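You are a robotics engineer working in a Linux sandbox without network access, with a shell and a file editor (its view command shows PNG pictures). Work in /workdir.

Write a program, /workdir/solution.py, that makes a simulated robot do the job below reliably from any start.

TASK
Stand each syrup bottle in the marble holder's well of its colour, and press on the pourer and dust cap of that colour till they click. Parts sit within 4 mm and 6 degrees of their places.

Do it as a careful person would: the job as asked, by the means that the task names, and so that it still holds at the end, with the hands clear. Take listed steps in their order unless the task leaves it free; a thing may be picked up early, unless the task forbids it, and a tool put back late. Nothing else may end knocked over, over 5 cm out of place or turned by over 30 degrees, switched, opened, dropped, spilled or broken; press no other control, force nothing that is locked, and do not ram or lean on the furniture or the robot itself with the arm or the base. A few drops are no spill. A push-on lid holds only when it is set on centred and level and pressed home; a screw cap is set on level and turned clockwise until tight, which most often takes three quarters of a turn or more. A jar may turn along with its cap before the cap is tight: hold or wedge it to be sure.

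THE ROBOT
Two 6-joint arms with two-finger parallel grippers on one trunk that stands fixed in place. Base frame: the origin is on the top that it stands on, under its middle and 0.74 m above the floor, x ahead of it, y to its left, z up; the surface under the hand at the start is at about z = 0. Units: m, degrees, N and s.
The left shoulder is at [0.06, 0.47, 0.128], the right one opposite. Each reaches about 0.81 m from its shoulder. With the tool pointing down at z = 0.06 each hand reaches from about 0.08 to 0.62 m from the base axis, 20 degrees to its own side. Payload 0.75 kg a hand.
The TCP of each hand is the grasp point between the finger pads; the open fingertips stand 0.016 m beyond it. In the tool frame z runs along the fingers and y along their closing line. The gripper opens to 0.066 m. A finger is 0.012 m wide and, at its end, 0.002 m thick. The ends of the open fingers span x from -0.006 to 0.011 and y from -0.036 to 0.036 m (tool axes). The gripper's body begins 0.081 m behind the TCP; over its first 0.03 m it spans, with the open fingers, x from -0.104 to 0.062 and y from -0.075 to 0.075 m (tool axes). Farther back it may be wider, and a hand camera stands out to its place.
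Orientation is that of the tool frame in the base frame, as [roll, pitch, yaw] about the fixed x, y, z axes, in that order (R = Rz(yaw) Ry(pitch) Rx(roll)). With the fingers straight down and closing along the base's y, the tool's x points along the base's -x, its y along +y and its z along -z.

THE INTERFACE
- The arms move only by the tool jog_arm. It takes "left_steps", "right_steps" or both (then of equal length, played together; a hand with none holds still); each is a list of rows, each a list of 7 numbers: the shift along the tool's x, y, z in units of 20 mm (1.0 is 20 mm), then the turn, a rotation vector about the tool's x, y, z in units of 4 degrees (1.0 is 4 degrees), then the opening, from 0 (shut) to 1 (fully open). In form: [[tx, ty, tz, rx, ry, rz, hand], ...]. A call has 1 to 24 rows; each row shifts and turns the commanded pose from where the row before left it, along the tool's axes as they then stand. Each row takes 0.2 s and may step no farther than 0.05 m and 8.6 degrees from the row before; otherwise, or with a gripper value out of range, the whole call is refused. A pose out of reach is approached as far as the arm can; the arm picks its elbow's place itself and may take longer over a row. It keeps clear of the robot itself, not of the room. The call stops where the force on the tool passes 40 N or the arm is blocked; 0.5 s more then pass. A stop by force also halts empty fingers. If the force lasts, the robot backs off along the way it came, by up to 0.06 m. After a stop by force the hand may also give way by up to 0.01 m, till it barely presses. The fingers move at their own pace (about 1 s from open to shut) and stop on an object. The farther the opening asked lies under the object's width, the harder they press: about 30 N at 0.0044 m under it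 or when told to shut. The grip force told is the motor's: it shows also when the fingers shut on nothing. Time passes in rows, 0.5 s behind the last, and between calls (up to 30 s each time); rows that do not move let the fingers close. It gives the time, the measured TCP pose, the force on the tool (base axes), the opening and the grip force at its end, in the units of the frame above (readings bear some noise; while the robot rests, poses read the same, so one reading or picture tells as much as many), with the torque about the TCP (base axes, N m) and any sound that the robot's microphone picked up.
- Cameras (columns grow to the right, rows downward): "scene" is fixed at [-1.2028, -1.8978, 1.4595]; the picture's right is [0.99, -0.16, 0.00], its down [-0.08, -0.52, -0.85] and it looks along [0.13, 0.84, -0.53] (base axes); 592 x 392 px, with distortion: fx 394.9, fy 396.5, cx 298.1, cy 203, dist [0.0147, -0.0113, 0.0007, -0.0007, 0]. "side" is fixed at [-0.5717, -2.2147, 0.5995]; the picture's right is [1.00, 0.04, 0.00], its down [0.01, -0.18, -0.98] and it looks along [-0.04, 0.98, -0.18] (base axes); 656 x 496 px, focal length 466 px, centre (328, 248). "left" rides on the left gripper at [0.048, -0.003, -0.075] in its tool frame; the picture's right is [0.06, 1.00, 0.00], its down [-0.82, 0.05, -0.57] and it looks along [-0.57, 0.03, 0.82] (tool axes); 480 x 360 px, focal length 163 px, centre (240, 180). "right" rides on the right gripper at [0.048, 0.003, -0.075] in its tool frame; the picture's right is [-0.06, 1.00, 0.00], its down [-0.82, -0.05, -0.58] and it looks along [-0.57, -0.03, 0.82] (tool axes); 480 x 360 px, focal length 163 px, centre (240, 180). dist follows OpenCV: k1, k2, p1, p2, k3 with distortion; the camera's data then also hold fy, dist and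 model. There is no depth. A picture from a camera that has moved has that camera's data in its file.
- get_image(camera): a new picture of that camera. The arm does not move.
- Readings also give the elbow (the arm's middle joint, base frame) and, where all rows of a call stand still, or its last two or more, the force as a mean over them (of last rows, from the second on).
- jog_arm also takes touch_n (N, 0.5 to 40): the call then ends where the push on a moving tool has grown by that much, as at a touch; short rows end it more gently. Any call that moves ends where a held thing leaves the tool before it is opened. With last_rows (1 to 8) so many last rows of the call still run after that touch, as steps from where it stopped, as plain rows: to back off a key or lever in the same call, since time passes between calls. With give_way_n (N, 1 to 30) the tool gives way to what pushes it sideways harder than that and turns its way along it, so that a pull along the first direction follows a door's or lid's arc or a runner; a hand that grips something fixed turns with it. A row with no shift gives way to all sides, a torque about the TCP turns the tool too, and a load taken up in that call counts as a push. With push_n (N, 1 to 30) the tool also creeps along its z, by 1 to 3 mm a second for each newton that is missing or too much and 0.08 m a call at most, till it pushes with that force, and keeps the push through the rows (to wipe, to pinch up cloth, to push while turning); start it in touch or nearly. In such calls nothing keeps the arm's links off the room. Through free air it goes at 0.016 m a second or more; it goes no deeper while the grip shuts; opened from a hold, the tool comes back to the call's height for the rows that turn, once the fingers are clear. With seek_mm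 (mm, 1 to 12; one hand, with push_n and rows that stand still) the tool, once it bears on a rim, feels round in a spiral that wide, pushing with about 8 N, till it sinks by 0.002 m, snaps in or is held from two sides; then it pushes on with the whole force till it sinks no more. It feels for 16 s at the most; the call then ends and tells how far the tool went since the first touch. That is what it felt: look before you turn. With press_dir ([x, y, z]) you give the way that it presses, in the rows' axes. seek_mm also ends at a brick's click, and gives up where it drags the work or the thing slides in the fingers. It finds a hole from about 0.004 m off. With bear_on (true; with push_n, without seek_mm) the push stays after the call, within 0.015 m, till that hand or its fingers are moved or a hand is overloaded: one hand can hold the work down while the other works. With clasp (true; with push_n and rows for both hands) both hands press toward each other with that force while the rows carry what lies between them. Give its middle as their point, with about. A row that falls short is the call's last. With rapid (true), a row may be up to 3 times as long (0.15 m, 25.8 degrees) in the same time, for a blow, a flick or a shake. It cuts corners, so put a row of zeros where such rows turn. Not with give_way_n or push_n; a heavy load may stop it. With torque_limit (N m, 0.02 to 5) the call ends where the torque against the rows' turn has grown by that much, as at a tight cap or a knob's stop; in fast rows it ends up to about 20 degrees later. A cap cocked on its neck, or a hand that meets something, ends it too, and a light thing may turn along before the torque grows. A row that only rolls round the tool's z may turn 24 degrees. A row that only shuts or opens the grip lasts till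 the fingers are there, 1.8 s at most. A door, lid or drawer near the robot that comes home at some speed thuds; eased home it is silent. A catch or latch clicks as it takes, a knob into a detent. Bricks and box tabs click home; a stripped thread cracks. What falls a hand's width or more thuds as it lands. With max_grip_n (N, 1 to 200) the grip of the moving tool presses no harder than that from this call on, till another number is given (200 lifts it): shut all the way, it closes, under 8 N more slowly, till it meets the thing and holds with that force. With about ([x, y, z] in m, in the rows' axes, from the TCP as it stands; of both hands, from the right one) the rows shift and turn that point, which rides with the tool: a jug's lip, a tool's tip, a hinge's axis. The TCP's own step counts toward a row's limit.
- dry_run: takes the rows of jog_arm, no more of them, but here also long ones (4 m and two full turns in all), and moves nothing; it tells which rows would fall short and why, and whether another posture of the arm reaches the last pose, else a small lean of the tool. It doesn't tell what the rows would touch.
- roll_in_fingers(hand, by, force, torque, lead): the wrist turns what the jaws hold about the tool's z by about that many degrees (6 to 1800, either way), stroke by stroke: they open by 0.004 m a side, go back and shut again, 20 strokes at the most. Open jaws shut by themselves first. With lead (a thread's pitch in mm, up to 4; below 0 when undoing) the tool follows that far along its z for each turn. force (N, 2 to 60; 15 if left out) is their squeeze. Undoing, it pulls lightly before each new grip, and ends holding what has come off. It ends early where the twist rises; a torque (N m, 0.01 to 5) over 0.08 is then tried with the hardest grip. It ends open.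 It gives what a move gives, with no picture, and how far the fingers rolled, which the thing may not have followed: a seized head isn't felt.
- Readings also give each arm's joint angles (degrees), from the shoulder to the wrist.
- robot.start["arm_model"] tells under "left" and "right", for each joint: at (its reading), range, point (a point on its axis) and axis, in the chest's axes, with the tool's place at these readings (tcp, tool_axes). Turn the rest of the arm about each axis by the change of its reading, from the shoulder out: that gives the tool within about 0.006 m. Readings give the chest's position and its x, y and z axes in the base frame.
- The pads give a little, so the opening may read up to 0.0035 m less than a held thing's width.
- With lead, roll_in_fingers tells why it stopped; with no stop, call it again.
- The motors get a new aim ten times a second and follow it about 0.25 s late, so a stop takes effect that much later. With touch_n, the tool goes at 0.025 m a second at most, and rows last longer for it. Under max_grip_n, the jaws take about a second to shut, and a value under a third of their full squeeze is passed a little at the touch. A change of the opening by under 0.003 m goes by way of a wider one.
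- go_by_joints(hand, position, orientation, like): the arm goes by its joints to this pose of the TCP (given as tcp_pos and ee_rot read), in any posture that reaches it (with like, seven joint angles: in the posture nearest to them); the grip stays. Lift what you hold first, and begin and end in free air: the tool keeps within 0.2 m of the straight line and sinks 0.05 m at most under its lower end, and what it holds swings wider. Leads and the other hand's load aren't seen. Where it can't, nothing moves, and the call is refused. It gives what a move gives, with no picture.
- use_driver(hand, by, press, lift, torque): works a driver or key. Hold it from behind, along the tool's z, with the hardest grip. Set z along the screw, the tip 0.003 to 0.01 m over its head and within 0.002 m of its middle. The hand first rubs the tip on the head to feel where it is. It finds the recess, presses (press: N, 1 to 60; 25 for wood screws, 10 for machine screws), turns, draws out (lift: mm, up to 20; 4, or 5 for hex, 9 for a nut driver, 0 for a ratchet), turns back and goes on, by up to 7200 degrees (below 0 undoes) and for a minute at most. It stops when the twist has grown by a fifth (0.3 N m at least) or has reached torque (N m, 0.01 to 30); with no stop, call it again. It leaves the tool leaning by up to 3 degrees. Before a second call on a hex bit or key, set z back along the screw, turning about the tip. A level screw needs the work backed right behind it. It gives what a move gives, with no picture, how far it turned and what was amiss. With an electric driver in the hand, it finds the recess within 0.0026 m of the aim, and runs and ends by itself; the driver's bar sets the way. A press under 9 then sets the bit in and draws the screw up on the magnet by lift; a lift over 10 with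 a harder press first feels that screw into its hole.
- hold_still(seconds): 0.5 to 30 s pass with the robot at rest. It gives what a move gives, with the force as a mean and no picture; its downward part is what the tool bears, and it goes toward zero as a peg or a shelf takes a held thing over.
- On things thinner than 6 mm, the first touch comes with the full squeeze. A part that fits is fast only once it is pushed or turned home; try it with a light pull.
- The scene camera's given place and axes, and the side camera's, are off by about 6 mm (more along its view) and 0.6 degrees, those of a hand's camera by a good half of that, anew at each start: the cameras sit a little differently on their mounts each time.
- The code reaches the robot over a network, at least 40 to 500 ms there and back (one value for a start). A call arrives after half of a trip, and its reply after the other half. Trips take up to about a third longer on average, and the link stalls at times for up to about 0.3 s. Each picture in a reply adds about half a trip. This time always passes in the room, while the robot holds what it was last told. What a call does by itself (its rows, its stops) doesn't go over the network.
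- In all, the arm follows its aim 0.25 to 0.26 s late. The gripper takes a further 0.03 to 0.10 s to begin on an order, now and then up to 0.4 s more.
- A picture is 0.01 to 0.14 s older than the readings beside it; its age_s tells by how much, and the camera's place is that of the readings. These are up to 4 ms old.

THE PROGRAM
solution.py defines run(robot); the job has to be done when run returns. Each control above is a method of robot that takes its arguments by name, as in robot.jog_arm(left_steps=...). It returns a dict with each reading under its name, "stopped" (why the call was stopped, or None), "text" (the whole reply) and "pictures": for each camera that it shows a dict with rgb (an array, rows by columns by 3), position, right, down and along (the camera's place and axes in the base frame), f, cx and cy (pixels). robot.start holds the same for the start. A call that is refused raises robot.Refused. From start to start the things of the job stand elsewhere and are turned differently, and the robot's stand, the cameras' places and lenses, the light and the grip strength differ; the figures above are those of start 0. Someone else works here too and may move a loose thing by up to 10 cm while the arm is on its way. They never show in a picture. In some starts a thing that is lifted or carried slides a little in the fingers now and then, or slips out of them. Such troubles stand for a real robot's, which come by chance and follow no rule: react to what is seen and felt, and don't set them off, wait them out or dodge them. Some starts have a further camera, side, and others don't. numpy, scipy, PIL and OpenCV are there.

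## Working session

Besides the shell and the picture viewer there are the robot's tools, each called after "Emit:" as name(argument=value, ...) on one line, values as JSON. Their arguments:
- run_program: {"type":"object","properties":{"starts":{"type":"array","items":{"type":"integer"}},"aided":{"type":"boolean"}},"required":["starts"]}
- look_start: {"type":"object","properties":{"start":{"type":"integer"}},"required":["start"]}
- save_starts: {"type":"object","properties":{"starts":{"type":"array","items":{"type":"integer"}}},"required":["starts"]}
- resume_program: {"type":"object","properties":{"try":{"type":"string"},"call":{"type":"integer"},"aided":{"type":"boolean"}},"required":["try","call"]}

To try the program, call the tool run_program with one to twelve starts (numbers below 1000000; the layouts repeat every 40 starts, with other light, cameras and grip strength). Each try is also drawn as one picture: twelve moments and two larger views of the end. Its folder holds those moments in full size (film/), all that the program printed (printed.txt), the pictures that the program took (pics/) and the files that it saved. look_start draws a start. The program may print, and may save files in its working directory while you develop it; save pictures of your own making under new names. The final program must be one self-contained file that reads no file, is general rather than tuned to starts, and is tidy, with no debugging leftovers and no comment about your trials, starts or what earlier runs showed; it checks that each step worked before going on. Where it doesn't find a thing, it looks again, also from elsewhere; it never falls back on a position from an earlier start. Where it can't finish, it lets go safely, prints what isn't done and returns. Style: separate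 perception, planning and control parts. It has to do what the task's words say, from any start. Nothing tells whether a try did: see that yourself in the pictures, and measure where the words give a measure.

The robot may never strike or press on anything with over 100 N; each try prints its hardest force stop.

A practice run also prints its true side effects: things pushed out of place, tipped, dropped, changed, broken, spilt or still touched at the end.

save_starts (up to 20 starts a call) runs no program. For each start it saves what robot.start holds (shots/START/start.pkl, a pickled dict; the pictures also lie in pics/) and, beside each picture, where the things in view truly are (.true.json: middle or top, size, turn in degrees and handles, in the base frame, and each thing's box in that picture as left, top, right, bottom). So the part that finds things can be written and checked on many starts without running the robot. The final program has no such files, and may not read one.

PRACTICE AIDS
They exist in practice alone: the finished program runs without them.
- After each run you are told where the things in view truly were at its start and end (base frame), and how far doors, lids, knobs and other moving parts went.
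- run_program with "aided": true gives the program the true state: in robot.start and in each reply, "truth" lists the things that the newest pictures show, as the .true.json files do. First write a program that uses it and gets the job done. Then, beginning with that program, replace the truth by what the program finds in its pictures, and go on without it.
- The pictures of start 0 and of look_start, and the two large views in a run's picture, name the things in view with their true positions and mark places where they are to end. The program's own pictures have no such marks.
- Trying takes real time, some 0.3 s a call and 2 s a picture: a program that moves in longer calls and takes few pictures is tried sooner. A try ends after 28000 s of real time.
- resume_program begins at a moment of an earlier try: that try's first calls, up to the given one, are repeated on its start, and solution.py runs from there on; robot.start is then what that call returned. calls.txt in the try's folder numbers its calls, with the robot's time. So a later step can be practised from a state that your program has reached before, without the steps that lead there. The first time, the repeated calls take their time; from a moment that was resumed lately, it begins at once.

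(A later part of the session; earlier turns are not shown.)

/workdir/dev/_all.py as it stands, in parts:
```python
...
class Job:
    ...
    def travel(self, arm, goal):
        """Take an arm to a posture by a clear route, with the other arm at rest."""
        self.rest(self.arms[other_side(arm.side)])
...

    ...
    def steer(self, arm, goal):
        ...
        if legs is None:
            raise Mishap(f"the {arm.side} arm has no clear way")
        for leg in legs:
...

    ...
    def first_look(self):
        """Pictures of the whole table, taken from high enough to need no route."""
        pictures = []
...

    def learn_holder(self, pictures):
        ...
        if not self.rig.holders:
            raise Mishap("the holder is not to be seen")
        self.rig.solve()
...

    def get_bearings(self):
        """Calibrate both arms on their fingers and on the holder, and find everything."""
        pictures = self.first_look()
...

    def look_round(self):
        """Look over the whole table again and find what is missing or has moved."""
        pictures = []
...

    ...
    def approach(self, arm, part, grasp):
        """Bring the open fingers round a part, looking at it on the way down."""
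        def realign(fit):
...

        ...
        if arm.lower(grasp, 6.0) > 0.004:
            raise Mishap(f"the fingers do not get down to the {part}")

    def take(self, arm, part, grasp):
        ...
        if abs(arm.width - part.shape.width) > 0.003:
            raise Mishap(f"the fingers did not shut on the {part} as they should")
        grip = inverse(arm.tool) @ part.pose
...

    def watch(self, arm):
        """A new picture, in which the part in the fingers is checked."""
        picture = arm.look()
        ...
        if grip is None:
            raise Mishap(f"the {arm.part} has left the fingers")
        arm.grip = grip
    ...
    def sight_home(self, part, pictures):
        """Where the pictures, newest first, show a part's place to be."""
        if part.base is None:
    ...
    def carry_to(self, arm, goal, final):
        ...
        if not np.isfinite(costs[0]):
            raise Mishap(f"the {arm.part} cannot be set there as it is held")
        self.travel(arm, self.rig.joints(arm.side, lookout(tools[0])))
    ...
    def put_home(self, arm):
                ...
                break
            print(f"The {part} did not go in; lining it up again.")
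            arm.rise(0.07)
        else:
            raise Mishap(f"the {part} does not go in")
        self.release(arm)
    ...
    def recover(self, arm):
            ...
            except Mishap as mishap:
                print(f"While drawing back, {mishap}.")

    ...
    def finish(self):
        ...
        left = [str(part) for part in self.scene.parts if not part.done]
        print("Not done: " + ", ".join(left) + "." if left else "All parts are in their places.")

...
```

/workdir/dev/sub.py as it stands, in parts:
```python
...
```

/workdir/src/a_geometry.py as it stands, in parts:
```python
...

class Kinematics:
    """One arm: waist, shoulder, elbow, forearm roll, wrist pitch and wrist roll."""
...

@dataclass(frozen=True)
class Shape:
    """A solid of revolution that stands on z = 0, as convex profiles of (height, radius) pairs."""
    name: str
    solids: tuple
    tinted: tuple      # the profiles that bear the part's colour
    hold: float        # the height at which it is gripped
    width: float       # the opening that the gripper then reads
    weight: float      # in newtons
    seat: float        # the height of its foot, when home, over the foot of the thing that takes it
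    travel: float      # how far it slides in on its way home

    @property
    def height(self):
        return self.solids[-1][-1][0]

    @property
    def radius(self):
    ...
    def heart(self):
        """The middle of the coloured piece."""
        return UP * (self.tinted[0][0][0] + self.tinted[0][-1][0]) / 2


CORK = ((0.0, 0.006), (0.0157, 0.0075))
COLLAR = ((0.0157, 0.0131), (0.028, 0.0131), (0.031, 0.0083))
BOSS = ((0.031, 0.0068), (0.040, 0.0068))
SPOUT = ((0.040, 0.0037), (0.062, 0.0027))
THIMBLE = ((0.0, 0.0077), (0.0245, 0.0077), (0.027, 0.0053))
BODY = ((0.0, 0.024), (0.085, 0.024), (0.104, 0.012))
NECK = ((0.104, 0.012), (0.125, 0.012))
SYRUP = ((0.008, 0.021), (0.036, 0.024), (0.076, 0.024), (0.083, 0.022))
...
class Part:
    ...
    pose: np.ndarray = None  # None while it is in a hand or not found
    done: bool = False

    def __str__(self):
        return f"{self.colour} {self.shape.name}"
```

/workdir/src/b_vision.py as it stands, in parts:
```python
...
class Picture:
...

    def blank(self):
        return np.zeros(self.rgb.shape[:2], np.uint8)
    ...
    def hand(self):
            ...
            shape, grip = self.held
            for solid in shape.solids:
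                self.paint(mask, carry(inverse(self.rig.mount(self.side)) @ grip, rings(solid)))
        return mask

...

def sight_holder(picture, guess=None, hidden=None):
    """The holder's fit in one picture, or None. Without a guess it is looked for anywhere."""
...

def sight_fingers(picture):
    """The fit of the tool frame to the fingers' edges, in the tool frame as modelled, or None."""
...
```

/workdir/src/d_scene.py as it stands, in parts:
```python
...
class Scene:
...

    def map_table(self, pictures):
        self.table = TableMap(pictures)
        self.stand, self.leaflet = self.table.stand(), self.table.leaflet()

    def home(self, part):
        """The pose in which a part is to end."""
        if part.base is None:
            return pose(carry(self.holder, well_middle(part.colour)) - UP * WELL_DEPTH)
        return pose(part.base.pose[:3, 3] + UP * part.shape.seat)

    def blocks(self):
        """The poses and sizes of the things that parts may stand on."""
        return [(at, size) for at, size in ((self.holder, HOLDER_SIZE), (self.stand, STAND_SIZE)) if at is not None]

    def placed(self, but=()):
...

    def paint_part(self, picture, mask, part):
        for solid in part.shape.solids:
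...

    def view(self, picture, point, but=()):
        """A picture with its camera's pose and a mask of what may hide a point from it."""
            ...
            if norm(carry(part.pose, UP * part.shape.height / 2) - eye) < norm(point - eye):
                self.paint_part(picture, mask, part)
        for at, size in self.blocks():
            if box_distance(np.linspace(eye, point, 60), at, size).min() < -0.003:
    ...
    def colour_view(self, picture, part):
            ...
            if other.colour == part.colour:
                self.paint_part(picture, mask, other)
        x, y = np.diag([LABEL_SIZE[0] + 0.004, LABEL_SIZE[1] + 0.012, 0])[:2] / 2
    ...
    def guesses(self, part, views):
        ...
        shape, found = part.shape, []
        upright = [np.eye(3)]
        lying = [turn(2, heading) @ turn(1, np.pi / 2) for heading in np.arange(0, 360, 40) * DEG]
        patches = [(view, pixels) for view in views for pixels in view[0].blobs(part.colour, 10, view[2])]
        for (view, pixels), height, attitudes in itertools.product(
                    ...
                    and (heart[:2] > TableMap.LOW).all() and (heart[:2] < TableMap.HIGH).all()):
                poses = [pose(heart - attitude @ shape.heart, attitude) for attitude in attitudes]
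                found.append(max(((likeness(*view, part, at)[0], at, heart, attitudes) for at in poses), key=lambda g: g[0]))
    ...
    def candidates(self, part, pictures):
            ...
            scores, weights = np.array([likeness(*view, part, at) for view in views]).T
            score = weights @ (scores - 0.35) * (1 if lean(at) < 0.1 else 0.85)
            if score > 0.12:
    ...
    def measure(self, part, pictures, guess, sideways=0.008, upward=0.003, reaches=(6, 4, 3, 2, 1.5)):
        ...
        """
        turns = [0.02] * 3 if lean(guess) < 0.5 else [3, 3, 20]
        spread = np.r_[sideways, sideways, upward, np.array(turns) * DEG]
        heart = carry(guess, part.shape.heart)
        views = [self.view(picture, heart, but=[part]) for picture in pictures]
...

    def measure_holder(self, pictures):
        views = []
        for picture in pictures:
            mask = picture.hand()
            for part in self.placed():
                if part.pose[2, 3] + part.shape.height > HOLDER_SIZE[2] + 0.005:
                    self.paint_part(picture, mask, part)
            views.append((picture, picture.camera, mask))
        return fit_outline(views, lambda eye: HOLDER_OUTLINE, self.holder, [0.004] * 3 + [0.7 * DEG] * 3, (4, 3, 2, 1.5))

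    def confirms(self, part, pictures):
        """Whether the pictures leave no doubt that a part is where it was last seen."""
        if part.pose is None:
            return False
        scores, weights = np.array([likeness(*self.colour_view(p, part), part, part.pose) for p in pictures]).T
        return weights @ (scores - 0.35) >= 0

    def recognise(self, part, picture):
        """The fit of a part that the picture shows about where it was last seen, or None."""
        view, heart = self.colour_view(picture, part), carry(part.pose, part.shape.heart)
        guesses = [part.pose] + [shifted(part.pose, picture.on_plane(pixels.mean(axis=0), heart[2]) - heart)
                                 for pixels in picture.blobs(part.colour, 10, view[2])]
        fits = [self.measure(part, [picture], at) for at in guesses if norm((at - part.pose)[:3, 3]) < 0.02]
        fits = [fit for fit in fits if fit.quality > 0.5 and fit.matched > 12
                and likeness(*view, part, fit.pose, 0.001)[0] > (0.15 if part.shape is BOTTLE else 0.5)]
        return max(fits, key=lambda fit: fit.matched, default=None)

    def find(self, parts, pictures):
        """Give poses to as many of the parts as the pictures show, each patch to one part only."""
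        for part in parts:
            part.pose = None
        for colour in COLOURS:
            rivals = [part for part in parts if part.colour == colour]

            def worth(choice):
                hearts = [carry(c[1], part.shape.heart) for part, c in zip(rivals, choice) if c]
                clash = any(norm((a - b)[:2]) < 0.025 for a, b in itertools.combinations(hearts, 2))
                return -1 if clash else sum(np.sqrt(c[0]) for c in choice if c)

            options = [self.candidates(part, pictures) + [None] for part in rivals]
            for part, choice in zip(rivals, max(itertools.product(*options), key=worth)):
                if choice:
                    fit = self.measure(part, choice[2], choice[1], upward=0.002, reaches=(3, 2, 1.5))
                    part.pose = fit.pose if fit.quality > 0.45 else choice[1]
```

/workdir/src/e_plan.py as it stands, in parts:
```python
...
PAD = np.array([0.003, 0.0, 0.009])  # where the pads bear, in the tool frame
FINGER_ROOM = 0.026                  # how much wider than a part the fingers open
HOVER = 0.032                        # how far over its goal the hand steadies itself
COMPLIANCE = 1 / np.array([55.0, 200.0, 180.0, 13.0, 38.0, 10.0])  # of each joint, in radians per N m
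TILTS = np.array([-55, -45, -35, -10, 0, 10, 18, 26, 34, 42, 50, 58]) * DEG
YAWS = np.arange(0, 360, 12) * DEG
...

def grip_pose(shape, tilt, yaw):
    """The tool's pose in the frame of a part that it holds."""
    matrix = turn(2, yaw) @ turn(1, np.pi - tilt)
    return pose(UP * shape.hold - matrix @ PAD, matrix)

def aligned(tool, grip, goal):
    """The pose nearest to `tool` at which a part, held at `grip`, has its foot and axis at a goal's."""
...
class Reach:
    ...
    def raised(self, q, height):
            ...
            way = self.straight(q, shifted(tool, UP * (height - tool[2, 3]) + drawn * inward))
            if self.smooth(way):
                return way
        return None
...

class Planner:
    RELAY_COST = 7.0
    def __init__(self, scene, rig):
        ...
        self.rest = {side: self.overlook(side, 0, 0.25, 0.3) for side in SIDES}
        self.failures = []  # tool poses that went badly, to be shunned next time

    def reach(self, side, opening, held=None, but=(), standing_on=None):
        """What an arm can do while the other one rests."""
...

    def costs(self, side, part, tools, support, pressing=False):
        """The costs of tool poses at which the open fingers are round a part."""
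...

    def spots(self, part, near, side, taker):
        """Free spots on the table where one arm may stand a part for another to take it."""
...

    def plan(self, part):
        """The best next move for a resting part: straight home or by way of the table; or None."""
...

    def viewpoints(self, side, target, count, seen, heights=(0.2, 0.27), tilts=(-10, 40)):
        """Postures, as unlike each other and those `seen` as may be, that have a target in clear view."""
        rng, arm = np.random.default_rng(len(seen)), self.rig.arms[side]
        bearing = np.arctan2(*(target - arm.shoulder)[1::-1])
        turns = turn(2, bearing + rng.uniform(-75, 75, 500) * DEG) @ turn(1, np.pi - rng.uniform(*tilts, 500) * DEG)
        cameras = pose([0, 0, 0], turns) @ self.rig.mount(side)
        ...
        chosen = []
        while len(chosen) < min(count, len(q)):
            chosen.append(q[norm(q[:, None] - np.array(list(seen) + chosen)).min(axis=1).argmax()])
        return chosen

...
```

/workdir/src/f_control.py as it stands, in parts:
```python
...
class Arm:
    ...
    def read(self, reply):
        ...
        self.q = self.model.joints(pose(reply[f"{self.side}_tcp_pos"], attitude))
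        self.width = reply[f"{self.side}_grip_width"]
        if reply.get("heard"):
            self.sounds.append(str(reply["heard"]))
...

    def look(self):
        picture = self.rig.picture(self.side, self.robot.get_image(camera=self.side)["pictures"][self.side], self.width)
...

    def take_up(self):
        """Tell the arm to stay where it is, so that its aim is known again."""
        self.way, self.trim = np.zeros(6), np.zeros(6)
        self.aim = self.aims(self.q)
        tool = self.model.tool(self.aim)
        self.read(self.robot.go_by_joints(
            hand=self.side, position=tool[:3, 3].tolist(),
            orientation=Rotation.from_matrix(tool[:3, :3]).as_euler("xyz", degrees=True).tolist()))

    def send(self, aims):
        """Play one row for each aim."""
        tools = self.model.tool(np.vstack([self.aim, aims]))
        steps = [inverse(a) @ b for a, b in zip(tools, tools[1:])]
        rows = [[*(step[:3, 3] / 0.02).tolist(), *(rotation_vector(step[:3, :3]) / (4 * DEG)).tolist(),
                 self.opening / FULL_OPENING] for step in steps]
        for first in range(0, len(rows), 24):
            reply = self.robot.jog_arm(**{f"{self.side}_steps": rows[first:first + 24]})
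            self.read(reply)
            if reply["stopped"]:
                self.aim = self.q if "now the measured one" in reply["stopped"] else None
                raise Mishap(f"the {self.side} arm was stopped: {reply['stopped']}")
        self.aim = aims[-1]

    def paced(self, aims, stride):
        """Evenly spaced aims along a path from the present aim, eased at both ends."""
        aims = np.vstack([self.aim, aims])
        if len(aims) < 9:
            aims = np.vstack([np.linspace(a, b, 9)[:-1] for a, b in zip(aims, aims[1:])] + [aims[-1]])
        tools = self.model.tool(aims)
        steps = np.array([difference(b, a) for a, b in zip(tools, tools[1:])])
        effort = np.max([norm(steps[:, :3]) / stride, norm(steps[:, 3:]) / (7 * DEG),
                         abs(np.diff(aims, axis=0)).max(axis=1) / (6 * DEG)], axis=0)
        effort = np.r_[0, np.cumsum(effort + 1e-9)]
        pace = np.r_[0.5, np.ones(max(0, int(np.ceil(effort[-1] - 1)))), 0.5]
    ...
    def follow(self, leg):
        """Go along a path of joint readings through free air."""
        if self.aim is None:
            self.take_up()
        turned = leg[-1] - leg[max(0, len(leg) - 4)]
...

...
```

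```bash
cd /workdir/dev && python - <<'E'
from sub import *
# ---------------- geometry
sub('a_geometry.py','''class Kinematics:''','''def lies(t):
    return lean(t) > 45 * DEG


def level_axis(heading):
    """Rotations whose y and z are level, with z at a heading."""
    return turn(2, heading) @ turn(1, np.pi / 2)


def rolled(t, across):
    """The pose turned about its own z till its y is as near as may be to a direction."""
    x = unit(np.cross(across, t[:3, 2]))
    return pose(t[:3, 3], np.c_[x, np.cross(t[:3, 2], x), t[:3, 2]])


class Kinematics:''')
sub('a_geometry.py','''        return UP * (self.tinted[0][0][0] + self.tinted[0][-1][0]) / 2
''','''        return UP * (self.tinted[0][0][0] + self.tinted[0][-1][0]) / 2

    def about(self, heart, attitude):
        """The pose that has this attitude and its heart at a point."""
        return pose(heart - attitude @ self.heart, attitude)

    def at_rest(self, at):
        """The pose, quite upright or quite level, that is nearest to a given one."""
        return self.about(carry(at, self.heart), level_axis(np.arctan2(at[1, 2], at[0, 2])) if lies(at) else np.eye(3))
''')
sub('a_geometry.py','''    done: bool = False

''','''    done: bool = False
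    last: np.ndarray = None  # the spot over which it was last known to be
    attempts: int = 0
    searches: int = 0

''')
# ---------------- vision
between('b_vision.py','def sight_holder','def sight_fingers','''def sight_holder(picture, hidden):
    """The holder's fit anywhere in a picture, or None; `hidden` gives the mask that goes with a pose of it."""
    for guess in holder_guesses(picture):
        fit = fit_outline([(picture, picture.camera, hidden(picture, guess))], lambda eye: HOLDER_OUTLINE, guess,
                          [0.02] * 3 + [5 * DEG] * 3, (8, 6, 5, 4, 3, 2, 1.5))
        if fit.matched > 90 and fit.quality > 0.62 and lean(fit.pose) < 12 * DEG and abs(fit.pose[2, 3]) < 0.04:
            return fit
    return None


''')
# ---------------- scene
between('d_scene.py','    def map_table','    def home','''    def map_table(self, pictures):
        self.table = TableMap(pictures)
        stand, leaflet = self.table.stand(), self.table.leaflet()
        self.stand = self.stand if stand is None else stand
        self.leaflet = self.leaflet if leaflet is None else leaflet

    def place_holder(self, at):
        """Give the holder a new pose; the parts that are home go along."""
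        self.holder = at
        for part in self.parts:
            if part.done:
                part.pose = self.home(part)

''')
between('d_scene.py','    def paint_part','    def view','''    def holder_mask(self, picture, holder):
        """A mask of what hides the holder if it stands at a pose."""
        mask = picture.hand()
        for part in self.placed():
            if part.pose[2, 3] + part.shape.height > HOLDER_SIZE[2] + 0.005:
                picture.paint_shape(mask, part.shape, holder @ inverse(self.holder) @ part.pose if part.done else part.pose)
        return mask

''')
sub('d_scene.py','self.paint_part(picture, mask, part)\n        for at','picture.paint_shape(mask, part.shape, part.pose)\n        for at')
sub('d_scene.py','self.paint_part(picture, mask, other)','picture.paint_shape(mask, other.shape, other.pose)')
sub('b_vision.py','''    def blank(self):''','''    def paint_shape(self, mask, shape, at):
        relative = inverse(self.camera) @ at
        for solid in shape.solids:
            self.paint(mask, carry(relative, rings(solid)))

    def blank(self):''')
sub('b_vision.py','''            for solid in shape.solids:
                self.paint(mask, carry(inverse(self.rig.mount(self.side)) @ grip, rings(solid)))
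''','''            self.paint_shape(mask, shape, self.tool @ grip)
''')
sub('d_scene.py','''        upright = [np.eye(3)]
        lying = [turn(2, heading) @ turn(1, np.pi / 2) for heading in np.arange(0, 360, 40) * DEG]
''','''        upright, lying = [np.eye(3)], list(level_axis(np.arange(0, 360, 36) * DEG))
''')
sub('d_scene.py','''[pose(heart - attitude @ shape.heart, attitude) for attitude in attitudes]''','''[shape.about(heart, attitude) for attitude in attitudes]''')
sub('d_scene.py','''(1 if lean(at) < 0.1 else 0.85)''','''(0.85 if lies(at) else 1)''')
sub('d_scene.py','''        turns = [0.02] * 3 if lean(guess) < 0.5 else [3, 3, 20]
        spread = np.r_[sideways, sideways, upward, np.array(turns) * DEG]
''','''        guess = part.shape.at_rest(guess)
        spread = np.r_[sideways, sideways, upward, np.array([0.7, 0.7, 20] if lies(guess) else [0.02] * 3) * DEG]
''')
between('d_scene.py','    def measure_holder','    def confirms','''    def measure_holder(self, pictures):
        views = [(picture, picture.camera, self.holder_mask(picture, self.holder)) for picture in pictures]
        return fit_outline(views, lambda eye: HOLDER_OUTLINE, self.holder, [0.004] * 3 + [0.7 * DEG] * 3, (4, 3, 2, 1.5))

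    def shows_home(self, part, pictures):
        """Whether the nearest of the pictures show a part in its place."""
        if part.base is not None and part.base.pose is None:
            return False
        home = self.home(part)
        nearest = sorted(pictures, key=lambda picture: norm((picture.camera - home)[:3, 3]))[:4]
        fits = [self.measure(part, [picture], home, 0.003, 0.002) for picture in nearest]
        matched = sum(fit.matched for fit in fits if norm((fit.pose - home)[:3, 3]) < 0.008)
        return matched > max(15, 0.45 * sum(fit.expected for fit in fits))

''')
between('d_scene.py','    def recognise',None,'''    def recognise(self, part, picture):
        """The pose of a part in a near picture: about where it was last seen, or else anywhere; or None."""
        shape, view = part.shape, self.colour_view(picture, part)
        heart = carry(part.pose, shape.heart)
        spots = [heart] + [picture.on_plane(pixels.mean(axis=0), heart[2]) for pixels in picture.blobs(part.colour, 10, view[2])]

        def rated(guesses):
            guesses += [shape.about(carry(at, shape.heart), turn(2, np.pi) @ at[:3, :3]) for at in guesses if lies(at)]
            for fit in (self.measure(part, [picture], at) for at in guesses):
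                score, weight = likeness(*view, part, fit.pose, 0.001)
                if fit.matched > 12 and (weight < 0.5 and norm(carry(fit.pose, shape.heart) - heart) < 0.008
                                         or score > (0.15 if shape is BOTTLE else 0.5)):
                    yield fit.matched / (fit.expected + 10), fit.pose

        found = list(rated([shifted(part.pose, spot - heart) for spot in spots if norm(spot - heart) < 0.02]))
        if all(quality < 0.64 for quality, _ in found):
            found += [(quality - 0.08, at) for quality, at in rated(self.guesses(part, [view]))]
        return max([(0.47, None)] + found, key=lambda rating: rating[0])[1]

    def find(self, parts, pictures):
        """Give poses to as many of the parts as the pictures show, each patch to one part only."""
        for part in parts:
            part.pose = None
        for part in parts:
            if (part.base is None or part.base.done) and self.shows_home(part, pictures):
                part.pose = self.home(part)
        for colour in COLOURS:
            rivals = [part for part in parts if part.colour == colour and part.pose is None]

            def worth(choice):
                hearts = [carry(c[1], part.shape.heart) for part, c in zip(rivals, choice) if c]
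                clash = any(norm((a - b)[:2]) < 0.025 for a, b in itertools.combinations(hearts, 2))
                return -1 if clash else sum(np.sqrt(c[0]) for c in choice if c)

            options = [self.candidates(part, pictures) + [None] for part in rivals]
            for part, choice in zip(rivals, max(itertools.product(*options), key=worth)):
                if choice:
                    fit = self.measure(part, choice[2], choice[1], upward=0.002, reaches=(3, 2, 1.5))
                    part.pose = fit.pose if fit.quality > 0.45 else choice[1]
''')
# ---------------- planner
sub('e_plan.py','''FINGER_ROOM = 0.026                  # how much wider than a part the fingers open
''','''FINGER_ROOM = 0.026                  # how much wider than a part the fingers open,
TIGHT_ROOM = 0.011                   # and how much where it is hemmed in
''')
sub('e_plan.py','[-55, -45, -35, -10, 0, 10, 18, 26, 34, 42, 50, 58]','[-90, -72, -55, -45, -35, -10, 0, 10, 18, 26, 34, 42, 50, 58, 74, 90]')
sub('e_plan.py','''def aligned(tool''','''def spins(at):
    """The poses, turned about its axis, in which a resting part may be gripped across their y."""
    if lies(at):
        return rolled(at, np.cross(UP, at[:3, 2])) @ pose([0, 0, 0], turn(2, [0, np.pi]))
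    return at @ pose([0, 0, 0], turn(2, YAWS))


def aligned(tool''')
sub('e_plan.py','''def grip_pose(shape, tilt, yaw):
    """The tool's pose in the frame of a part that it holds."""
    matrix = turn(2, yaw) @ turn(1, np.pi - tilt)''','''def grip_poses(shape):
    """For each tilt in the hand: the tool's pose in the frame of a part that it holds."""
    matrix = turn(1, np.pi - TILTS)''')
sub('e_plan.py','''            if self.smooth(way):
                return way''','''            if self.smooth(way) and self.arm.slack(way[-1]) > min(0, self.arm.slack(q)):
                return way''')
between('e_plan.py','@dataclass\nclass Move','class Planner','''@dataclass
class Move:
    """One arm's share in getting a part home: how it takes the part, and where it sets it."""
    part: Part
    side: str
    grasp: np.ndarray
    opening: float
    goal: np.ndarray  # a pose on the table, or None for the part's home
    cost: float


''')
between('e_plan.py','    def costs(self, side, part','    def spots','''    def cheapest(self, side, part, at, grips, opening, pressing=False):
        """For each pose of the tool on a part: the best tool pose with the part resting at `at`, and its cost."""
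        support = carry(at, rings(np.vstack(part.shape.solids)))[:, 2].min()
        tools = (spins(at) @ grips[:, None]).reshape(-1, 4, 4)
        tips = carry(tools, FINGER[[0, 8]])[..., 2].min(axis=1)
        tools = shifted(tools, np.maximum(support + 0.003 - tips, 0)[:, None] * UP)
        but = [part] + ([part.base, part.base.base] if part.base and support > 0.08 else [])
        cost, usable = np.full(len(tools), np.inf), tools[:, 2, 2] < -np.cos(60 * DEG)
        if usable.any():
            cost[usable] = self.reach(side, opening, but=but, standing_on=support).costs(tools[usable], pressing)
        for failed_side, failed in self.failures:
            alike = (norm(tools[:, :3, 3] - failed[:3, 3]) < 0.03) & (norm((tools - failed)[:, :3, :3].reshape(-1, 9)) < 0.6)
            cost += 2.0 * alike * (failed_side == side)
        best = cost.reshape(len(grips), -1).argmin(axis=1) + np.arange(len(grips)) * (len(tools) // len(grips))
        return tools[best], cost[best]

    def grasps(self, side, part, at, opening):
        """For each tilt in the hand: the best tool pose to take a resting part with, and its cost."""
        tools, cost = self.cheapest(side, part, at, grip_poses(part.shape), opening)
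        slope = np.arccos(np.clip(-tools[:, 2, 2], -1, 1))
        return tools, np.where(lies(at) | (TILTS > -20 * DEG), cost + (slope / (45 * DEG)) ** 2, np.inf)

    def settings(self, side, part, grips, goal):
        """For each pose of the tool on a part: the best tool pose to set it at a goal or at home, and its cost."""
        return self.cheapest(side, part, self.scene.home(part) if goal is None else goal, grips,
                             part.shape.width + FINGER_ROOM, goal is None and part.shape is not BOTTLE)

    def homing(self, side, part):
        """For each tilt in the hand: the cost of putting a part home."""
        cost, usable = np.full(len(TILTS), np.inf), TILTS > -20 * DEG
        cost[usable] = self.settings(side, part, grip_poses(part.shape)[usable], None)[1]
        return cost + ((TILTS - 12 * DEG) / (28 * DEG)) ** 2

''')
between('e_plan.py','    def plan(self, part)','    def viewpoints','''    def moves(self, part, opening):
        """The ways to move a resting part on: straight home, or to a place on the table that is better."""
        shape = part.shape
        grasps = {side: self.grasps(side, part, part.pose, opening) for side in SIDES}
        homing = {side: self.homing(side, part) for side in SIDES}

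        def move(side, cost, goal):
            cost = grasps[side][1] + cost
            return Move(part, side, grasps[side][0][cost.argmin()], opening, goal, cost.min())

        def relay(goal, later):
            onward = (self.grasps(taker, part, goal, shape.width + FINGER_ROOM)[1] + later).min()
            return move(giver, self.settings(giver, part, grip_poses(shape), goal)[1] + onward + self.RELAY_COST, goal)

        moves = [move(side, homing[side], None) for side in SIDES]
        taker = min(SIDES, key=lambda side: homing[side].min())
        for giver in SIDES:
            if grasps[giver][1].min() + homing[taker].min() + self.RELAY_COST < min(m.cost for m in moves):
                spots = self.spots(part, part.pose[:3, 3], giver, taker)
                moves += [relay(spot, homing[taker]) for spot in spots]
                if lies(part.pose):  # it may have to be turned before it can be stood up
                    later = np.minimum(homing[taker], np.where(abs(TILTS) < 60 * DEG, 2 * self.RELAY_COST, np.inf))
                    moves += [relay(shape.about(spot[:3, 3] + UP * shape.radius, attitude), later)
                              for spot in spots[:2] for attitude in level_axis(np.arange(0, 360, 45) * DEG)]
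        return [m for m in moves if np.isfinite(m.cost)]

    def plan(self, part):
        """The best next move for a resting part, or None."""
        moves = self.moves(part, part.shape.width + FINGER_ROOM) or self.moves(part, part.shape.width + TIGHT_ROOM)
        return min(moves, key=lambda move: move.cost, default=None)

''')
sub('e_plan.py','''        rng, arm = np.random.default_rng(len(seen)), self.rig.arms[side]
''','''        rng, arm = self.chance, self.rig.arms[side]
''')
sub('e_plan.py','''shunned next time
''','''shunned next time
        self.chance = np.random.default_rng(0)
''')
sub('e_plan.py','''        while len(chosen) < min(count, len(q)):
            chosen.append(q[norm(q[:, None] - np.array(list(seen) + chosen)).min(axis=1).argmax()])''','''        while len(chosen) < min(count, len(q)):
            known = list(seen) + chosen
            chosen.append(q[norm(q[:, None] - known).min(axis=1).argmax() if known else norm(q[:, [3, 5]]).argmin()])''')
sub('e_plan.py','count, seen, heights=(0.2, 0.27), tilts=(-10, 40)):','count, seen=(), heights=(0.2, 0.27)):')
sub('e_plan.py','rng.uniform(*tilts, 500)','rng.uniform(-10, 40, 500)')
# ---------------- control
sub('f_control.py','''        self.width = reply[f"{self.side}_grip_width"]
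''','''        self.angles, self.width = reply[f"{self.side}_joint angles"], reply[f"{self.side}_grip_width"]
''')
between('f_control.py','    def take_up','    def paced','''    def take_up(self):
        """If the aim is not known, tell the arm to stay where it is, so that it is known again."""
        if self.aim is not None:
            return
        self.way, self.trim = np.zeros(6), np.zeros(6)
        self.aim = self.aims(self.q)
        tool = self.model.tool(self.aim)
        try:
            self.read(self.robot.go_by_joints(
                hand=self.side, position=tool[:3, 3].tolist(), like=list(self.angles),
                orientation=Rotation.from_matrix(tool[:3, :3]).as_euler("xyz", degrees=True).tolist()))
        except self.robot.Refused:
            self.aim = self.q

    def send(self, aims):
        """Play one row for each aim."""
        tools = self.model.tool(np.vstack([self.aim, aims]))
        steps = [inverse(a) @ b for a, b in zip(tools, tools[1:])]
        rows = [[*(step[:3, 3] / 0.02).tolist(), *(rotation_vector(step[:3, :3]) / (4 * DEG)).tolist(),
                 self.opening / FULL_OPENING] for step in steps]
        for first in range(0, len(rows), 24):
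            try:
                reply = self.robot.jog_arm(**{f"{self.side}_steps": rows[first:first + 24]})
            except self.robot.Refused as refusal:
                self.aim = None
                raise Mishap(f"a move of the {self.side} arm was refused ({refusal})") from refusal
            self.read(reply)
            if reply["stopped"]:
                self.aim = self.q if "now the measured one" in reply["stopped"] else None
                raise Mishap(f"the {self.side} arm {reply['stopped']}")
        self.aim = aims[-1]

''')
sub('f_control.py','''        aims = np.vstack([self.aim, aims])
        if len(aims) < 9:''','''        aims = np.vstack([self.aim, aims])
        if np.isnan(aims).any():
            raise Mishap(f"the {self.side} arm cannot reach that far")
        if len(aims) < 9:''')
s=open('../src/f_control.py').read().replace('''        if self.aim is None:
            self.take_up()
''','''        self.take_up()
''');open('../src/f_control.py','w').write(s)
sub('f_control.py','''        if abs(self.q - leg[-1]).max() > 4 * DEG:''','''        miss = difference(self.model.tool(self.q), self.model.tool(leg[-1]))
        if norm(miss[:3]) > 0.025 or norm(miss[3:]) > 7 * DEG:''')
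sub('f_control.py','''        self.way = np.where(abs(onward) > 0.1 * DEG''','''        self.take_up()
        self.way = np.where(abs(onward) > 0.1 * DEG''')
sub('f_control.py','abs(miss[2]) < 0.0015','abs(miss[2]) < 0.003')
sub('f_control.py','if norm(miss[:3]) > 0.004:','if norm(miss[:2]) > 0.004 or abs(miss[2]) > 0.008:')
between('f_control.py','    def rise',None,'''    def rise(self, height):
        """Go straight up, as far as the arm can."""
        tools = shifted(self.tool, np.linspace(0, height, 13)[:, None] * UP)
        slack = self.model.slack(self.rig.joints(self.side, tools))
        steps = np.cumprod(slack > max(min(slack[0], 0) - 2 * DEG, -8 * DEG)).sum()
        if steps > 1:
            self.glide(tools[steps - 1], stride=0.012)
''')
E
cat > ../src/g_job.py <<'E'


# ======================================================================================
# THE JOB
# ======================================================================================

# Postures that together show the whole table: see Planner.overlook.
SURVEY = ((5, 0.36, 0.28), (-30, 0.22, 0.28, -5), (40, 0.22, 0.28, -5), (105, 0.2, 0.28, -5),
          (70, 0.38, 0.28, 0, 20), (52, 0.47, 0.26, 10, -25), (28, 0.40, 0.28, 5, 10))
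ATTEMPTS = 10  # how often a part is taken up at most
SEARCHES = 3   # how often in a row it is looked for in vain
SHUT = 0.0015  # fingers that are nearer together than this hold nothing


class Job:
    def __init__(self, robot):
        self.rig, self.scene = Rig(robot.start), Scene()
        self.arms = {side: Arm(robot, self.rig, side) for side in SIDES}
        self.planner = Planner(self.scene, self.rig)
        self.target = None  # the tool pose that the present step goes down to

    # ---- getting about ----

    def travel(self, arm, goal):
        """Take an arm to a posture by a clear route, with the other arm at rest."""
        self.rest(self.arms[other_side(arm.side)])
        self.steer(arm, goal)

    def rest(self, arm):
        if abs(arm.q - self.planner.rest[arm.side]).max() > 5 * DEG:
            self.steer(arm, self.planner.rest[arm.side])

    def steer(self, arm, goal):
        reach = self.planner.reach(arm.side, max(arm.width, arm.opening), arm.held)
        legs = reach.route(arm.q, goal)
        if legs is None:
            legs = reach.detour(arm.q, goal)
        if legs is None:
            raise Mishap(f"the {arm.side} arm has no clear way")
        for leg in legs:
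            arm.follow(leg)

    # ---- finding things ----

    def tour(self, arm, postures):
        """Pictures from those of the postures that the arm gets to."""
        pictures = []

        def visit(posture):
            self.travel(arm, posture)
            if arm.opening < FULL_OPENING:
                arm.set_fingers(FULL_OPENING)
            pictures.append(arm.look())

        for posture in postures:
            self.attempt(arm, visit, posture)
        return pictures

    def look_at(self, target, count, heights=(0.2, 0.27)):
        """Pictures of a spot from several sides, taken by the nearer arm."""
        side = min(SIDES, key=lambda side: norm(self.rig.arms[side].shoulder - target))
        return self.tour(self.arms[side], self.planner.viewpoints(side, target, count, heights=heights))

    def first_look(self):
        """Pictures of the whole table, taken from high enough to need no route."""
        pictures = []

        def swing(arm, posture, look=False):
            arm.follow(np.linspace(arm.q, posture, 9))
            if look:
                pictures.append(arm.look())

        for arm in self.arms.values():
            self.attempt(arm, swing, arm, self.planner.rest[arm.side])
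        for arm in self.arms.values():
            for view in SURVEY:
                self.attempt(arm, swing, arm, self.planner.overlook(arm.side, *view), True)
            self.attempt(arm, swing, arm, self.planner.rest[arm.side])
        return pictures

    def learn_holder(self, pictures, anew=True):
        """Take the holder's pose from the pictures that show it, and calibrate the arms on it."""
        fits = [(picture, fit) for picture in pictures if (fit := sight_holder(picture, self.scene.holder_mask))]
        if not fits:
            return
        at = max((fit for _, fit in fits), key=lambda fit: fit.matched).pose
        if anew or norm((at - self.rig.holder)[:2, 3]) > 0.03:
            self.rig.place_holder(at)
        for picture, fit in fits:
            self.rig.add(picture, fit)
        self.rig.solve()
        self.scene.place_holder(self.rig.holder)

    def get_bearings(self):
        """Calibrate both arms on their fingers and on the holder, and find everything."""
        pictures = self.first_look()
        for side in SIDES:
            fingers = Picture.brightest([picture for picture in pictures if picture.side == side])
            if fit := sight_fingers(fingers):
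                self.rig.add(fingers, fit, of_holder=False)
        self.rig.solve()
        self.learn_holder(pictures)
        self.scene.map_table(pictures)
        if self.scene.holder is None:
            pictures += self.survey(thorough=True)
            self.learn_holder(pictures)
        if self.scene.holder is None:
            raise Mishap("the holder is not to be seen")
        for arm in self.arms.values():
            seen = [picture.joints for picture in pictures if picture.side == arm.side][-3:]
            more = self.tour(arm, self.planner.viewpoints(arm.side, carry(self.scene.holder, UP * HOLDER_SIZE[2]), 6, seen))
            self.learn_holder(more, anew=False)
            pictures += more
        self.scene.map_table(pictures)
        self.scene.find(self.scene.parts, pictures)

    def survey(self, thorough=False):
        """Pictures of the whole table; if thorough, also from new places."""
        pictures = []
        for side, way in zip(SIDES, (1, -1)):
            pictures += self.tour(self.arms[side], [self.planner.overlook(side, *view) for view in SURVEY])
            for x, y in ((0.15, 0.05), (0.4, 0.05), (0.45, 0.35), (0.35, 0.6), (0.22, 0.3)) if thorough else ():
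                pictures += self.look_at(np.array([x, way * y, 0]), 2, (0.24, 0.3))
        return pictures

    def look_round(self, thorough=False):
        """Look over the whole table again and find what is missing or has moved."""
        pictures = self.survey(thorough)
        self.learn_holder(pictures)
        self.scene.map_table(pictures)
        self.scene.find([part for part in self.scene.parts
                         if not part.done and not self.scene.confirms(part, pictures)], pictures)

    def search(self, part):
        """Look for a part: first round the spot where it was last, then all over the table."""
        if part.last is not None and not part.searches:
            self.scene.find([part], self.look_at(part.last * [1, 1, 0], 3, (0.22, 0.28)))
        if part.pose is None:
            self.look_round(thorough=part.searches > 0)
        part.searches = part.searches + 1 if part.pose is None else 0

    def inspect(self, parts, pictures):
        """Check that parts are home; one that shows up somewhere else instead is to be done again."""
        doubtful = [part for part in parts if not self.scene.shows_home(part, pictures)]
        if doubtful:
            pictures = self.look_at(doubtful[0].pose[:3, 3], 3, (0.24, 0.3))
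            doubtful = [part for part in doubtful if not self.scene.shows_home(part, pictures)]
        if doubtful:
            pictures += self.survey()
            self.learn_holder(pictures)
            homes = [part.pose for part in doubtful]
            self.scene.find(doubtful, pictures)
            for part, home in zip(doubtful, homes):
                if part.pose is None:
                    print(f"The {part} went home but cannot be made out there.")
                    part.pose = home
                part.done = norm((part.pose - home)[:3, 3]) < 0.01

    # ---- taking a part ----

    def approach(self, arm, move):
        """Bring the open fingers round a part, looking at it on the way down."""
        part, pictures = move.part, []
        grip, planned = inverse(move.grasp) @ part.pose, part.pose
        self.target = move.grasp
        self.travel(arm, self.rig.joints(arm.side, lookout(move.grasp)))
        arm.set_fingers(move.opening)
        for _ in range(4):
            pictures.insert(0, arm.look())
            part.pose = self.scene.recognise(part, pictures[0])
            if part.pose is None or norm((part.pose - planned)[:3, 3]) > 0.025 or part.pose[:3, 2] @ planned[:3, 2] < 0.94:
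                self.target = None
                raise Mishap(f"the {part} is not as it was last seen")
            if len(pictures) > 1:
                fit = self.scene.measure(part, [pictures[0], pictures[-1]], part.pose, 0.004, 0.002)
                part.pose = fit.pose if fit.quality > 0.55 else part.pose
            part.pose = part.shape.at_rest(part.pose)
            grasp = aligned(move.grasp, grip, part.pose)
            if len(pictures) > 1 and norm((arm.tool - grasp)[:2, 3]) < 0.0015 or len(pictures) == 4:
                break
            arm.settle(shifted(grasp, HOVER * UP), 0.001)
        if arm.lower(grasp, 6.0) > 0.004:
            raise Mishap(f"the fingers do not get down to the {part}")

    def take(self, arm, move):
        part = move.part
        self.approach(arm, move)
        arm.set_fingers(0)
        if abs(arm.width - part.shape.width) > 0.003:
            arm.let_go(move.opening)
            raise Mishap(f"the fingers did not shut on the {part} as they should")
        grip = inverse(arm.tool) @ part.pose
        arm.grip = sight_gripped(arm.look(), part, shifted(grip, -carry(grip, UP * part.shape.hold) * [0, 1, 0]))
        arm.part, part.pose = part, None
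        arm.rise(0.025)
        self.watch(arm)

    def watch(self, arm):
        """A new picture, in which the part in the fingers is checked."""
        if arm.width < SHUT:
            raise Mishap(f"the {arm.part} has left the fingers")
        picture = arm.look()
        grip = follow_held(picture, arm.part, arm.grip)
        arm.grip = arm.grip if grip is None else grip
        picture.held = arm.held
        return picture

    # ---- putting it in its place ----

    def sight_home(self, part, pictures):
        """Where the pictures, newest first, show a part's place to be."""
        base = part.base
        if base is None:
            fit = self.scene.measure_holder(pictures)
            place = well_middle(part.colour) - UP * WELL_DEPTH
            if fit.quality > 0.5:
                return shifted(fit.pose, fit.pose[:3, :3] @ place)
        else:
            fit = self.scene.measure(base, pictures, base.pose, 0.003, 0.0015, (4, 3, 2, 1.5))
            if fit.quality > 0.45:
                return pose(carry(fit.pose, UP * base.shape.height) + UP * (part.shape.seat - base.shape.height))
        self.learn_holder(pictures[:1])
        raise Mishap(f"the {base or 'holder'} is not where it was")

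    def carry_to(self, arm, goal):
        """Bring the held part to the lookout over a goal or its home. Gives the tool's pose for setting it there."""
        tools, costs = self.planner.settings(arm.side, arm.part, inverse(rolled(arm.grip, [0, 1, 0]))[None], goal)
        if not np.isfinite(costs[0]):
            raise Mishap(f"the {arm.part} cannot be set there as it is held")
        self.target = tools[0]
        self.travel(arm, self.rig.joints(arm.side, lookout(tools[0])))
        return tools[0]

    def line_up(self, arm, tool, place, hover, tolerance):
        """Steady the held part over the pose that `place` gives for new pictures. Gives the tool's pose down there."""
        pictures = [self.watch(arm)]
        for _ in range(5):
            goal = place(pictures[:1] + pictures[1:][-1:])
            tool, at = aligned(tool, arm.grip, goal), arm.tool @ arm.grip
            if len(pictures) > 1 and norm((at - goal)[:2, 3]) < tolerance and norm((at - goal)[:3, 2]) < 2 * DEG:
                break
            arm.settle(shifted(tool, hover * UP))
            pictures.insert(0, self.watch(arm))
        return aligned(tool, arm.grip, goal)

    def release(self, arm, at):
        """Let go of the held part, which rests at a pose. Gives a picture of it."""
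        part = arm.part
        if arm.width < SHUT:
            raise Mishap(f"the {part} has left the fingers")
        part.pose, part.last = at, at[:3, 3]
        arm.let_go(part.shape.width + FINGER_ROOM)
        arm.rise(0.06)
        return arm.look()

    def set_down(self, arm, goal):
        """Put the held part on the table."""
        part = arm.part
        tool = self.line_up(arm, self.carry_to(arm, goal), lambda pictures: goal, 0.02, 0.003)
        arm.lower(shifted(tool, -0.008 * UP), 3.0)
        part.pose = self.scene.recognise(part, self.release(arm, goal))

    def insert(self, arm, tool):
        """Push the held part home. Gives whether it went all the way in and, if it is to click, clicked."""
        shape = arm.part.shape
        arm.sounds.clear()
        left = arm.lower(tool, 4.0)
        if left > shape.travel - 0.004:
            left = arm.bear(tool, 6.0)
        for force in () if left > shape.travel - 0.004 else (4, 8, 12) if shape is BOTTLE else (6, 10, 14, 18, 22, 26):
            if arm.clicked or left < -0.006:
                break
            left = arm.bear(tool, force)
            if shape is BOTTLE and left < 0.004:
                break
        return abs(left) < 0.006 if shape is BOTTLE else arm.clicked

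    def put_home(self, arm):
        part = arm.part
        tool = self.carry_to(arm, None)
        ahead, aside = 0.002 * unit(tool[:3, :2].T * [1, 1, 0])
        for offset in (0 * ahead, 0 * ahead, ahead, -ahead, aside, -aside):
            tool = self.line_up(arm, tool, lambda pictures: shifted(self.sight_home(part, pictures), offset),
                                part.shape.travel + 0.012, 0.001)
            if self.insert(arm, tool):
                picture = self.release(arm, self.scene.home(part))
                part.done = True
                return self.inspect([part], [picture])
            print(f"The {part} did not go in; lining it up again.")
            arm.rise(0.07)
        raise Mishap(f"the {part} does not go in")

    # ---- the whole ----

    def attempt(self, arm, step, *arguments):
        """Take one step. After a mishap, note what was tried and get the hand clear."""
        self.target = None
        try:
            return step(*arguments)
        except Mishap as mishap:
            print(f"Trying another way: {mishap}.")
        if self.target is not None:
            self.planner.failures.append((arm.side, self.target))
        for _ in range(3):
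            try:
                if arm.tool[2, 3] < 0.24:
                    arm.rise(0.06)
                elif arm.part:
                    arm.set_fingers(0)
                break
            except Mishap as mishap:
                print(f"While drawing back, {mishap}.")
        if arm.part and arm.width < SHUT:
            arm.part.last, arm.part = arm.tool[:3, 3], None

    def put_aside(self, arm):
        """Put the held part on any free spot."""
        part = arm.part
        for spot in self.planner.spots(part, part.last, arm.side, arm.side):
            for goal in [spot] + [part.shape.about(spot[:3, 3] + UP * part.shape.radius, attitude)
                                  for attitude in level_axis(np.arange(4) * np.pi / 2) if lies(arm.tool @ arm.grip)]:
                if arm.part:
                    self.attempt(arm, self.set_down, arm, goal)
        if arm.part:
            arm.lower(shifted(arm.tool, -arm.tool[2, 3] * UP), 3.0)
            self.release(arm, arm.tool @ arm.grip)

    def carry_out(self, move):
        arm, part = self.arms[move.side], move.part
        part.attempts, part.last = part.attempts + 1, part.pose[:3, 3]
        self.attempt(arm, self.take, arm, move)
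        for _ in range(2):
            if arm.part and move.goal is None:
                self.attempt(arm, self.put_home, arm)
            elif arm.part:
                self.attempt(arm, self.set_down, arm, move.goal)
        if arm.part:
            self.put_aside(arm)
            self.look_round()

    def next_move(self):
        """The easiest move among the parts whose turn it is, or None."""
        for shape in SHAPES:
            due = [part for part in self.scene.parts if part.shape is shape and not part.done
                   and (part.base is None or part.base.done) and part.attempts < ATTEMPTS]
            for part in due:
                while part.pose is None and part.searches < SEARCHES:
                    self.search(part)
            moves = [move for part in due if part.pose is not None and (move := self.planner.plan(part))]
            if moves:
                return min(moves, key=lambda move: move.cost)
        return None

    def work(self):
        """Move parts till all are home and an inspection bears that out, or till nothing more can be done."""
        for _ in range(3):
            while move := self.next_move():
                self.carry_out(move)
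            done = [part for part in self.scene.parts if part.done]
            self.inspect(done, self.look_at(carry(self.scene.holder, 0.1 * UP), 3, (0.25, 0.3)))
            if all(part.done for part in self.scene.parts):
                return
            self.look_round()

    def finish(self):
        """Leave both hands empty and clear, and tell how far the job got."""
        for arm in self.arms.values():
            if arm.part:
                self.attempt(arm, self.put_aside, arm)
            for _ in range(2):
                self.attempt(arm, self.rest, arm)
        left = [str(part) for part in self.scene.parts if not part.done]
        print(f"Not done: {', '.join(left)}." if left else "All parts are in their places.")


def run(robot):
    job = Job(robot)
    try:
        job.get_bearings()
        job.work()
    except Mishap as mishap:
        print(f"Giving up: {mishap}.")
    finally:
        job.finish()
E
python - <<'E'
from sub import *
sub('f_control.py','''    def look(self):''','''    @property
    def clicked(self):
        return any("snap" in sound or "click" in sound for sound in self.sounds)

    def look(self):''')
E
python -c "from core import *"; sed -n 1,23p sv.py; cat det.py
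```

```text
from core import *
def survey(s,run='012'):
    L=load(f'{run}_start{s}/'[:-1]) if 0 else pickle.load(open(f'/workdir/runs/{run}_start{s}/log.pkl','rb'))
    rig=Rig(L[0]);T={}
    for d in L[::-1]: T.update({t['name']:t for t in d.get('truth',[])})
    D=pics(L);P=[rig.picture(d['hand'],d['pictures'][d['hand']],d['state'][d['hand']+'_grip_width']) for d in D]
    for h in SIDES:
        Q=[p for p in P if p.side==h][:7];c=Picture(dict(rgb=np.percentile([p.rgb for p in Q],85,axis=0).astype(np.uint8),f=Q[0].focal,cx=240,cy=180),h,Q[0].joints,.066,rig)
        f=sight_fingers(c)
        if f:rig.add(c,f,False)
        else:print('no fingers',h)
    rig.solve();n={h:0 for h in SIDES}
    for p in P:
        f=sight_holder(p)
        if f:
            if not rig.holders: rig.place_holder(f.pose)
            rig.add(p,f);n[p.side]+=1
    rig.solve()
    print(s,n,len(T),np.array([norm(rig.misfit(x)) for x in rig.sightings]).round(1).max(),(rig.holder[:2,3]-T['marble bottle holder']['centre'][:2])*1000)
    return rig,P,T
if __name__=='__main__':
    A={s:survey(s) for s in(7,28,6,19,4,14)};pickle.dump(A,open('sv.pkl','wb'))
    P=A[28][1];sheet([x for i in(0,3,4,6,7,11) for x in(bgr(P[i],1.2),PAL[P[i].classes])],4,scale=.8)
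from core import *
from sv import survey
import time,sys
NAME=dict(red='blood orange',yellow='lemon',green='mint',purple='blackcurrant')
def tname(p):return NAME[p.colour]+' syrup bottle' if p.shape is BOTTLE else str(p)
if __name__=='__main__':
  A={}
  for s in (7,28,6,19,4,14):
    rig,P,T=A[s]=survey(s);off=np.r_[rig.holder[:2,3]-T['marble bottle holder']['centre'][:2],0]
    S=Scene();S.holder=rig.holder;t0=time.time();S.map_table(P);t1=time.time();S.find(S.parts,P);t2=time.time()
    o='  %.1fs %.1fs '%(t1-t0,t2-t1)
    for at,n in((S.stand,'pourer stand'),(S.leaflet,'syrup leaflet')):
        o+=' none' if at is None else ' %s %.0f'%(((at[:2,3]-off[:2]-T[n]['centre'][:2])*1000).round(),wrap(2*(np.arctan2(at[1,0],at[0,0])-T[n]['yaw']*DEG))/2/DEG)
    print(o)
    print('  ',*['%s%s:%s'%(p.colour[0],p.shape.name[0],'none' if p.pose is None else ','.join('%d'%v for v in((carry(p.pose,UP*p.shape.height/2)-off-T[tname(p)]['centre'])*1000).round())+('L' if lean(p.pose)>.5 else '')) for p in S.parts])
  pickle.dump(A,open('sv.pkl','wb'))
```

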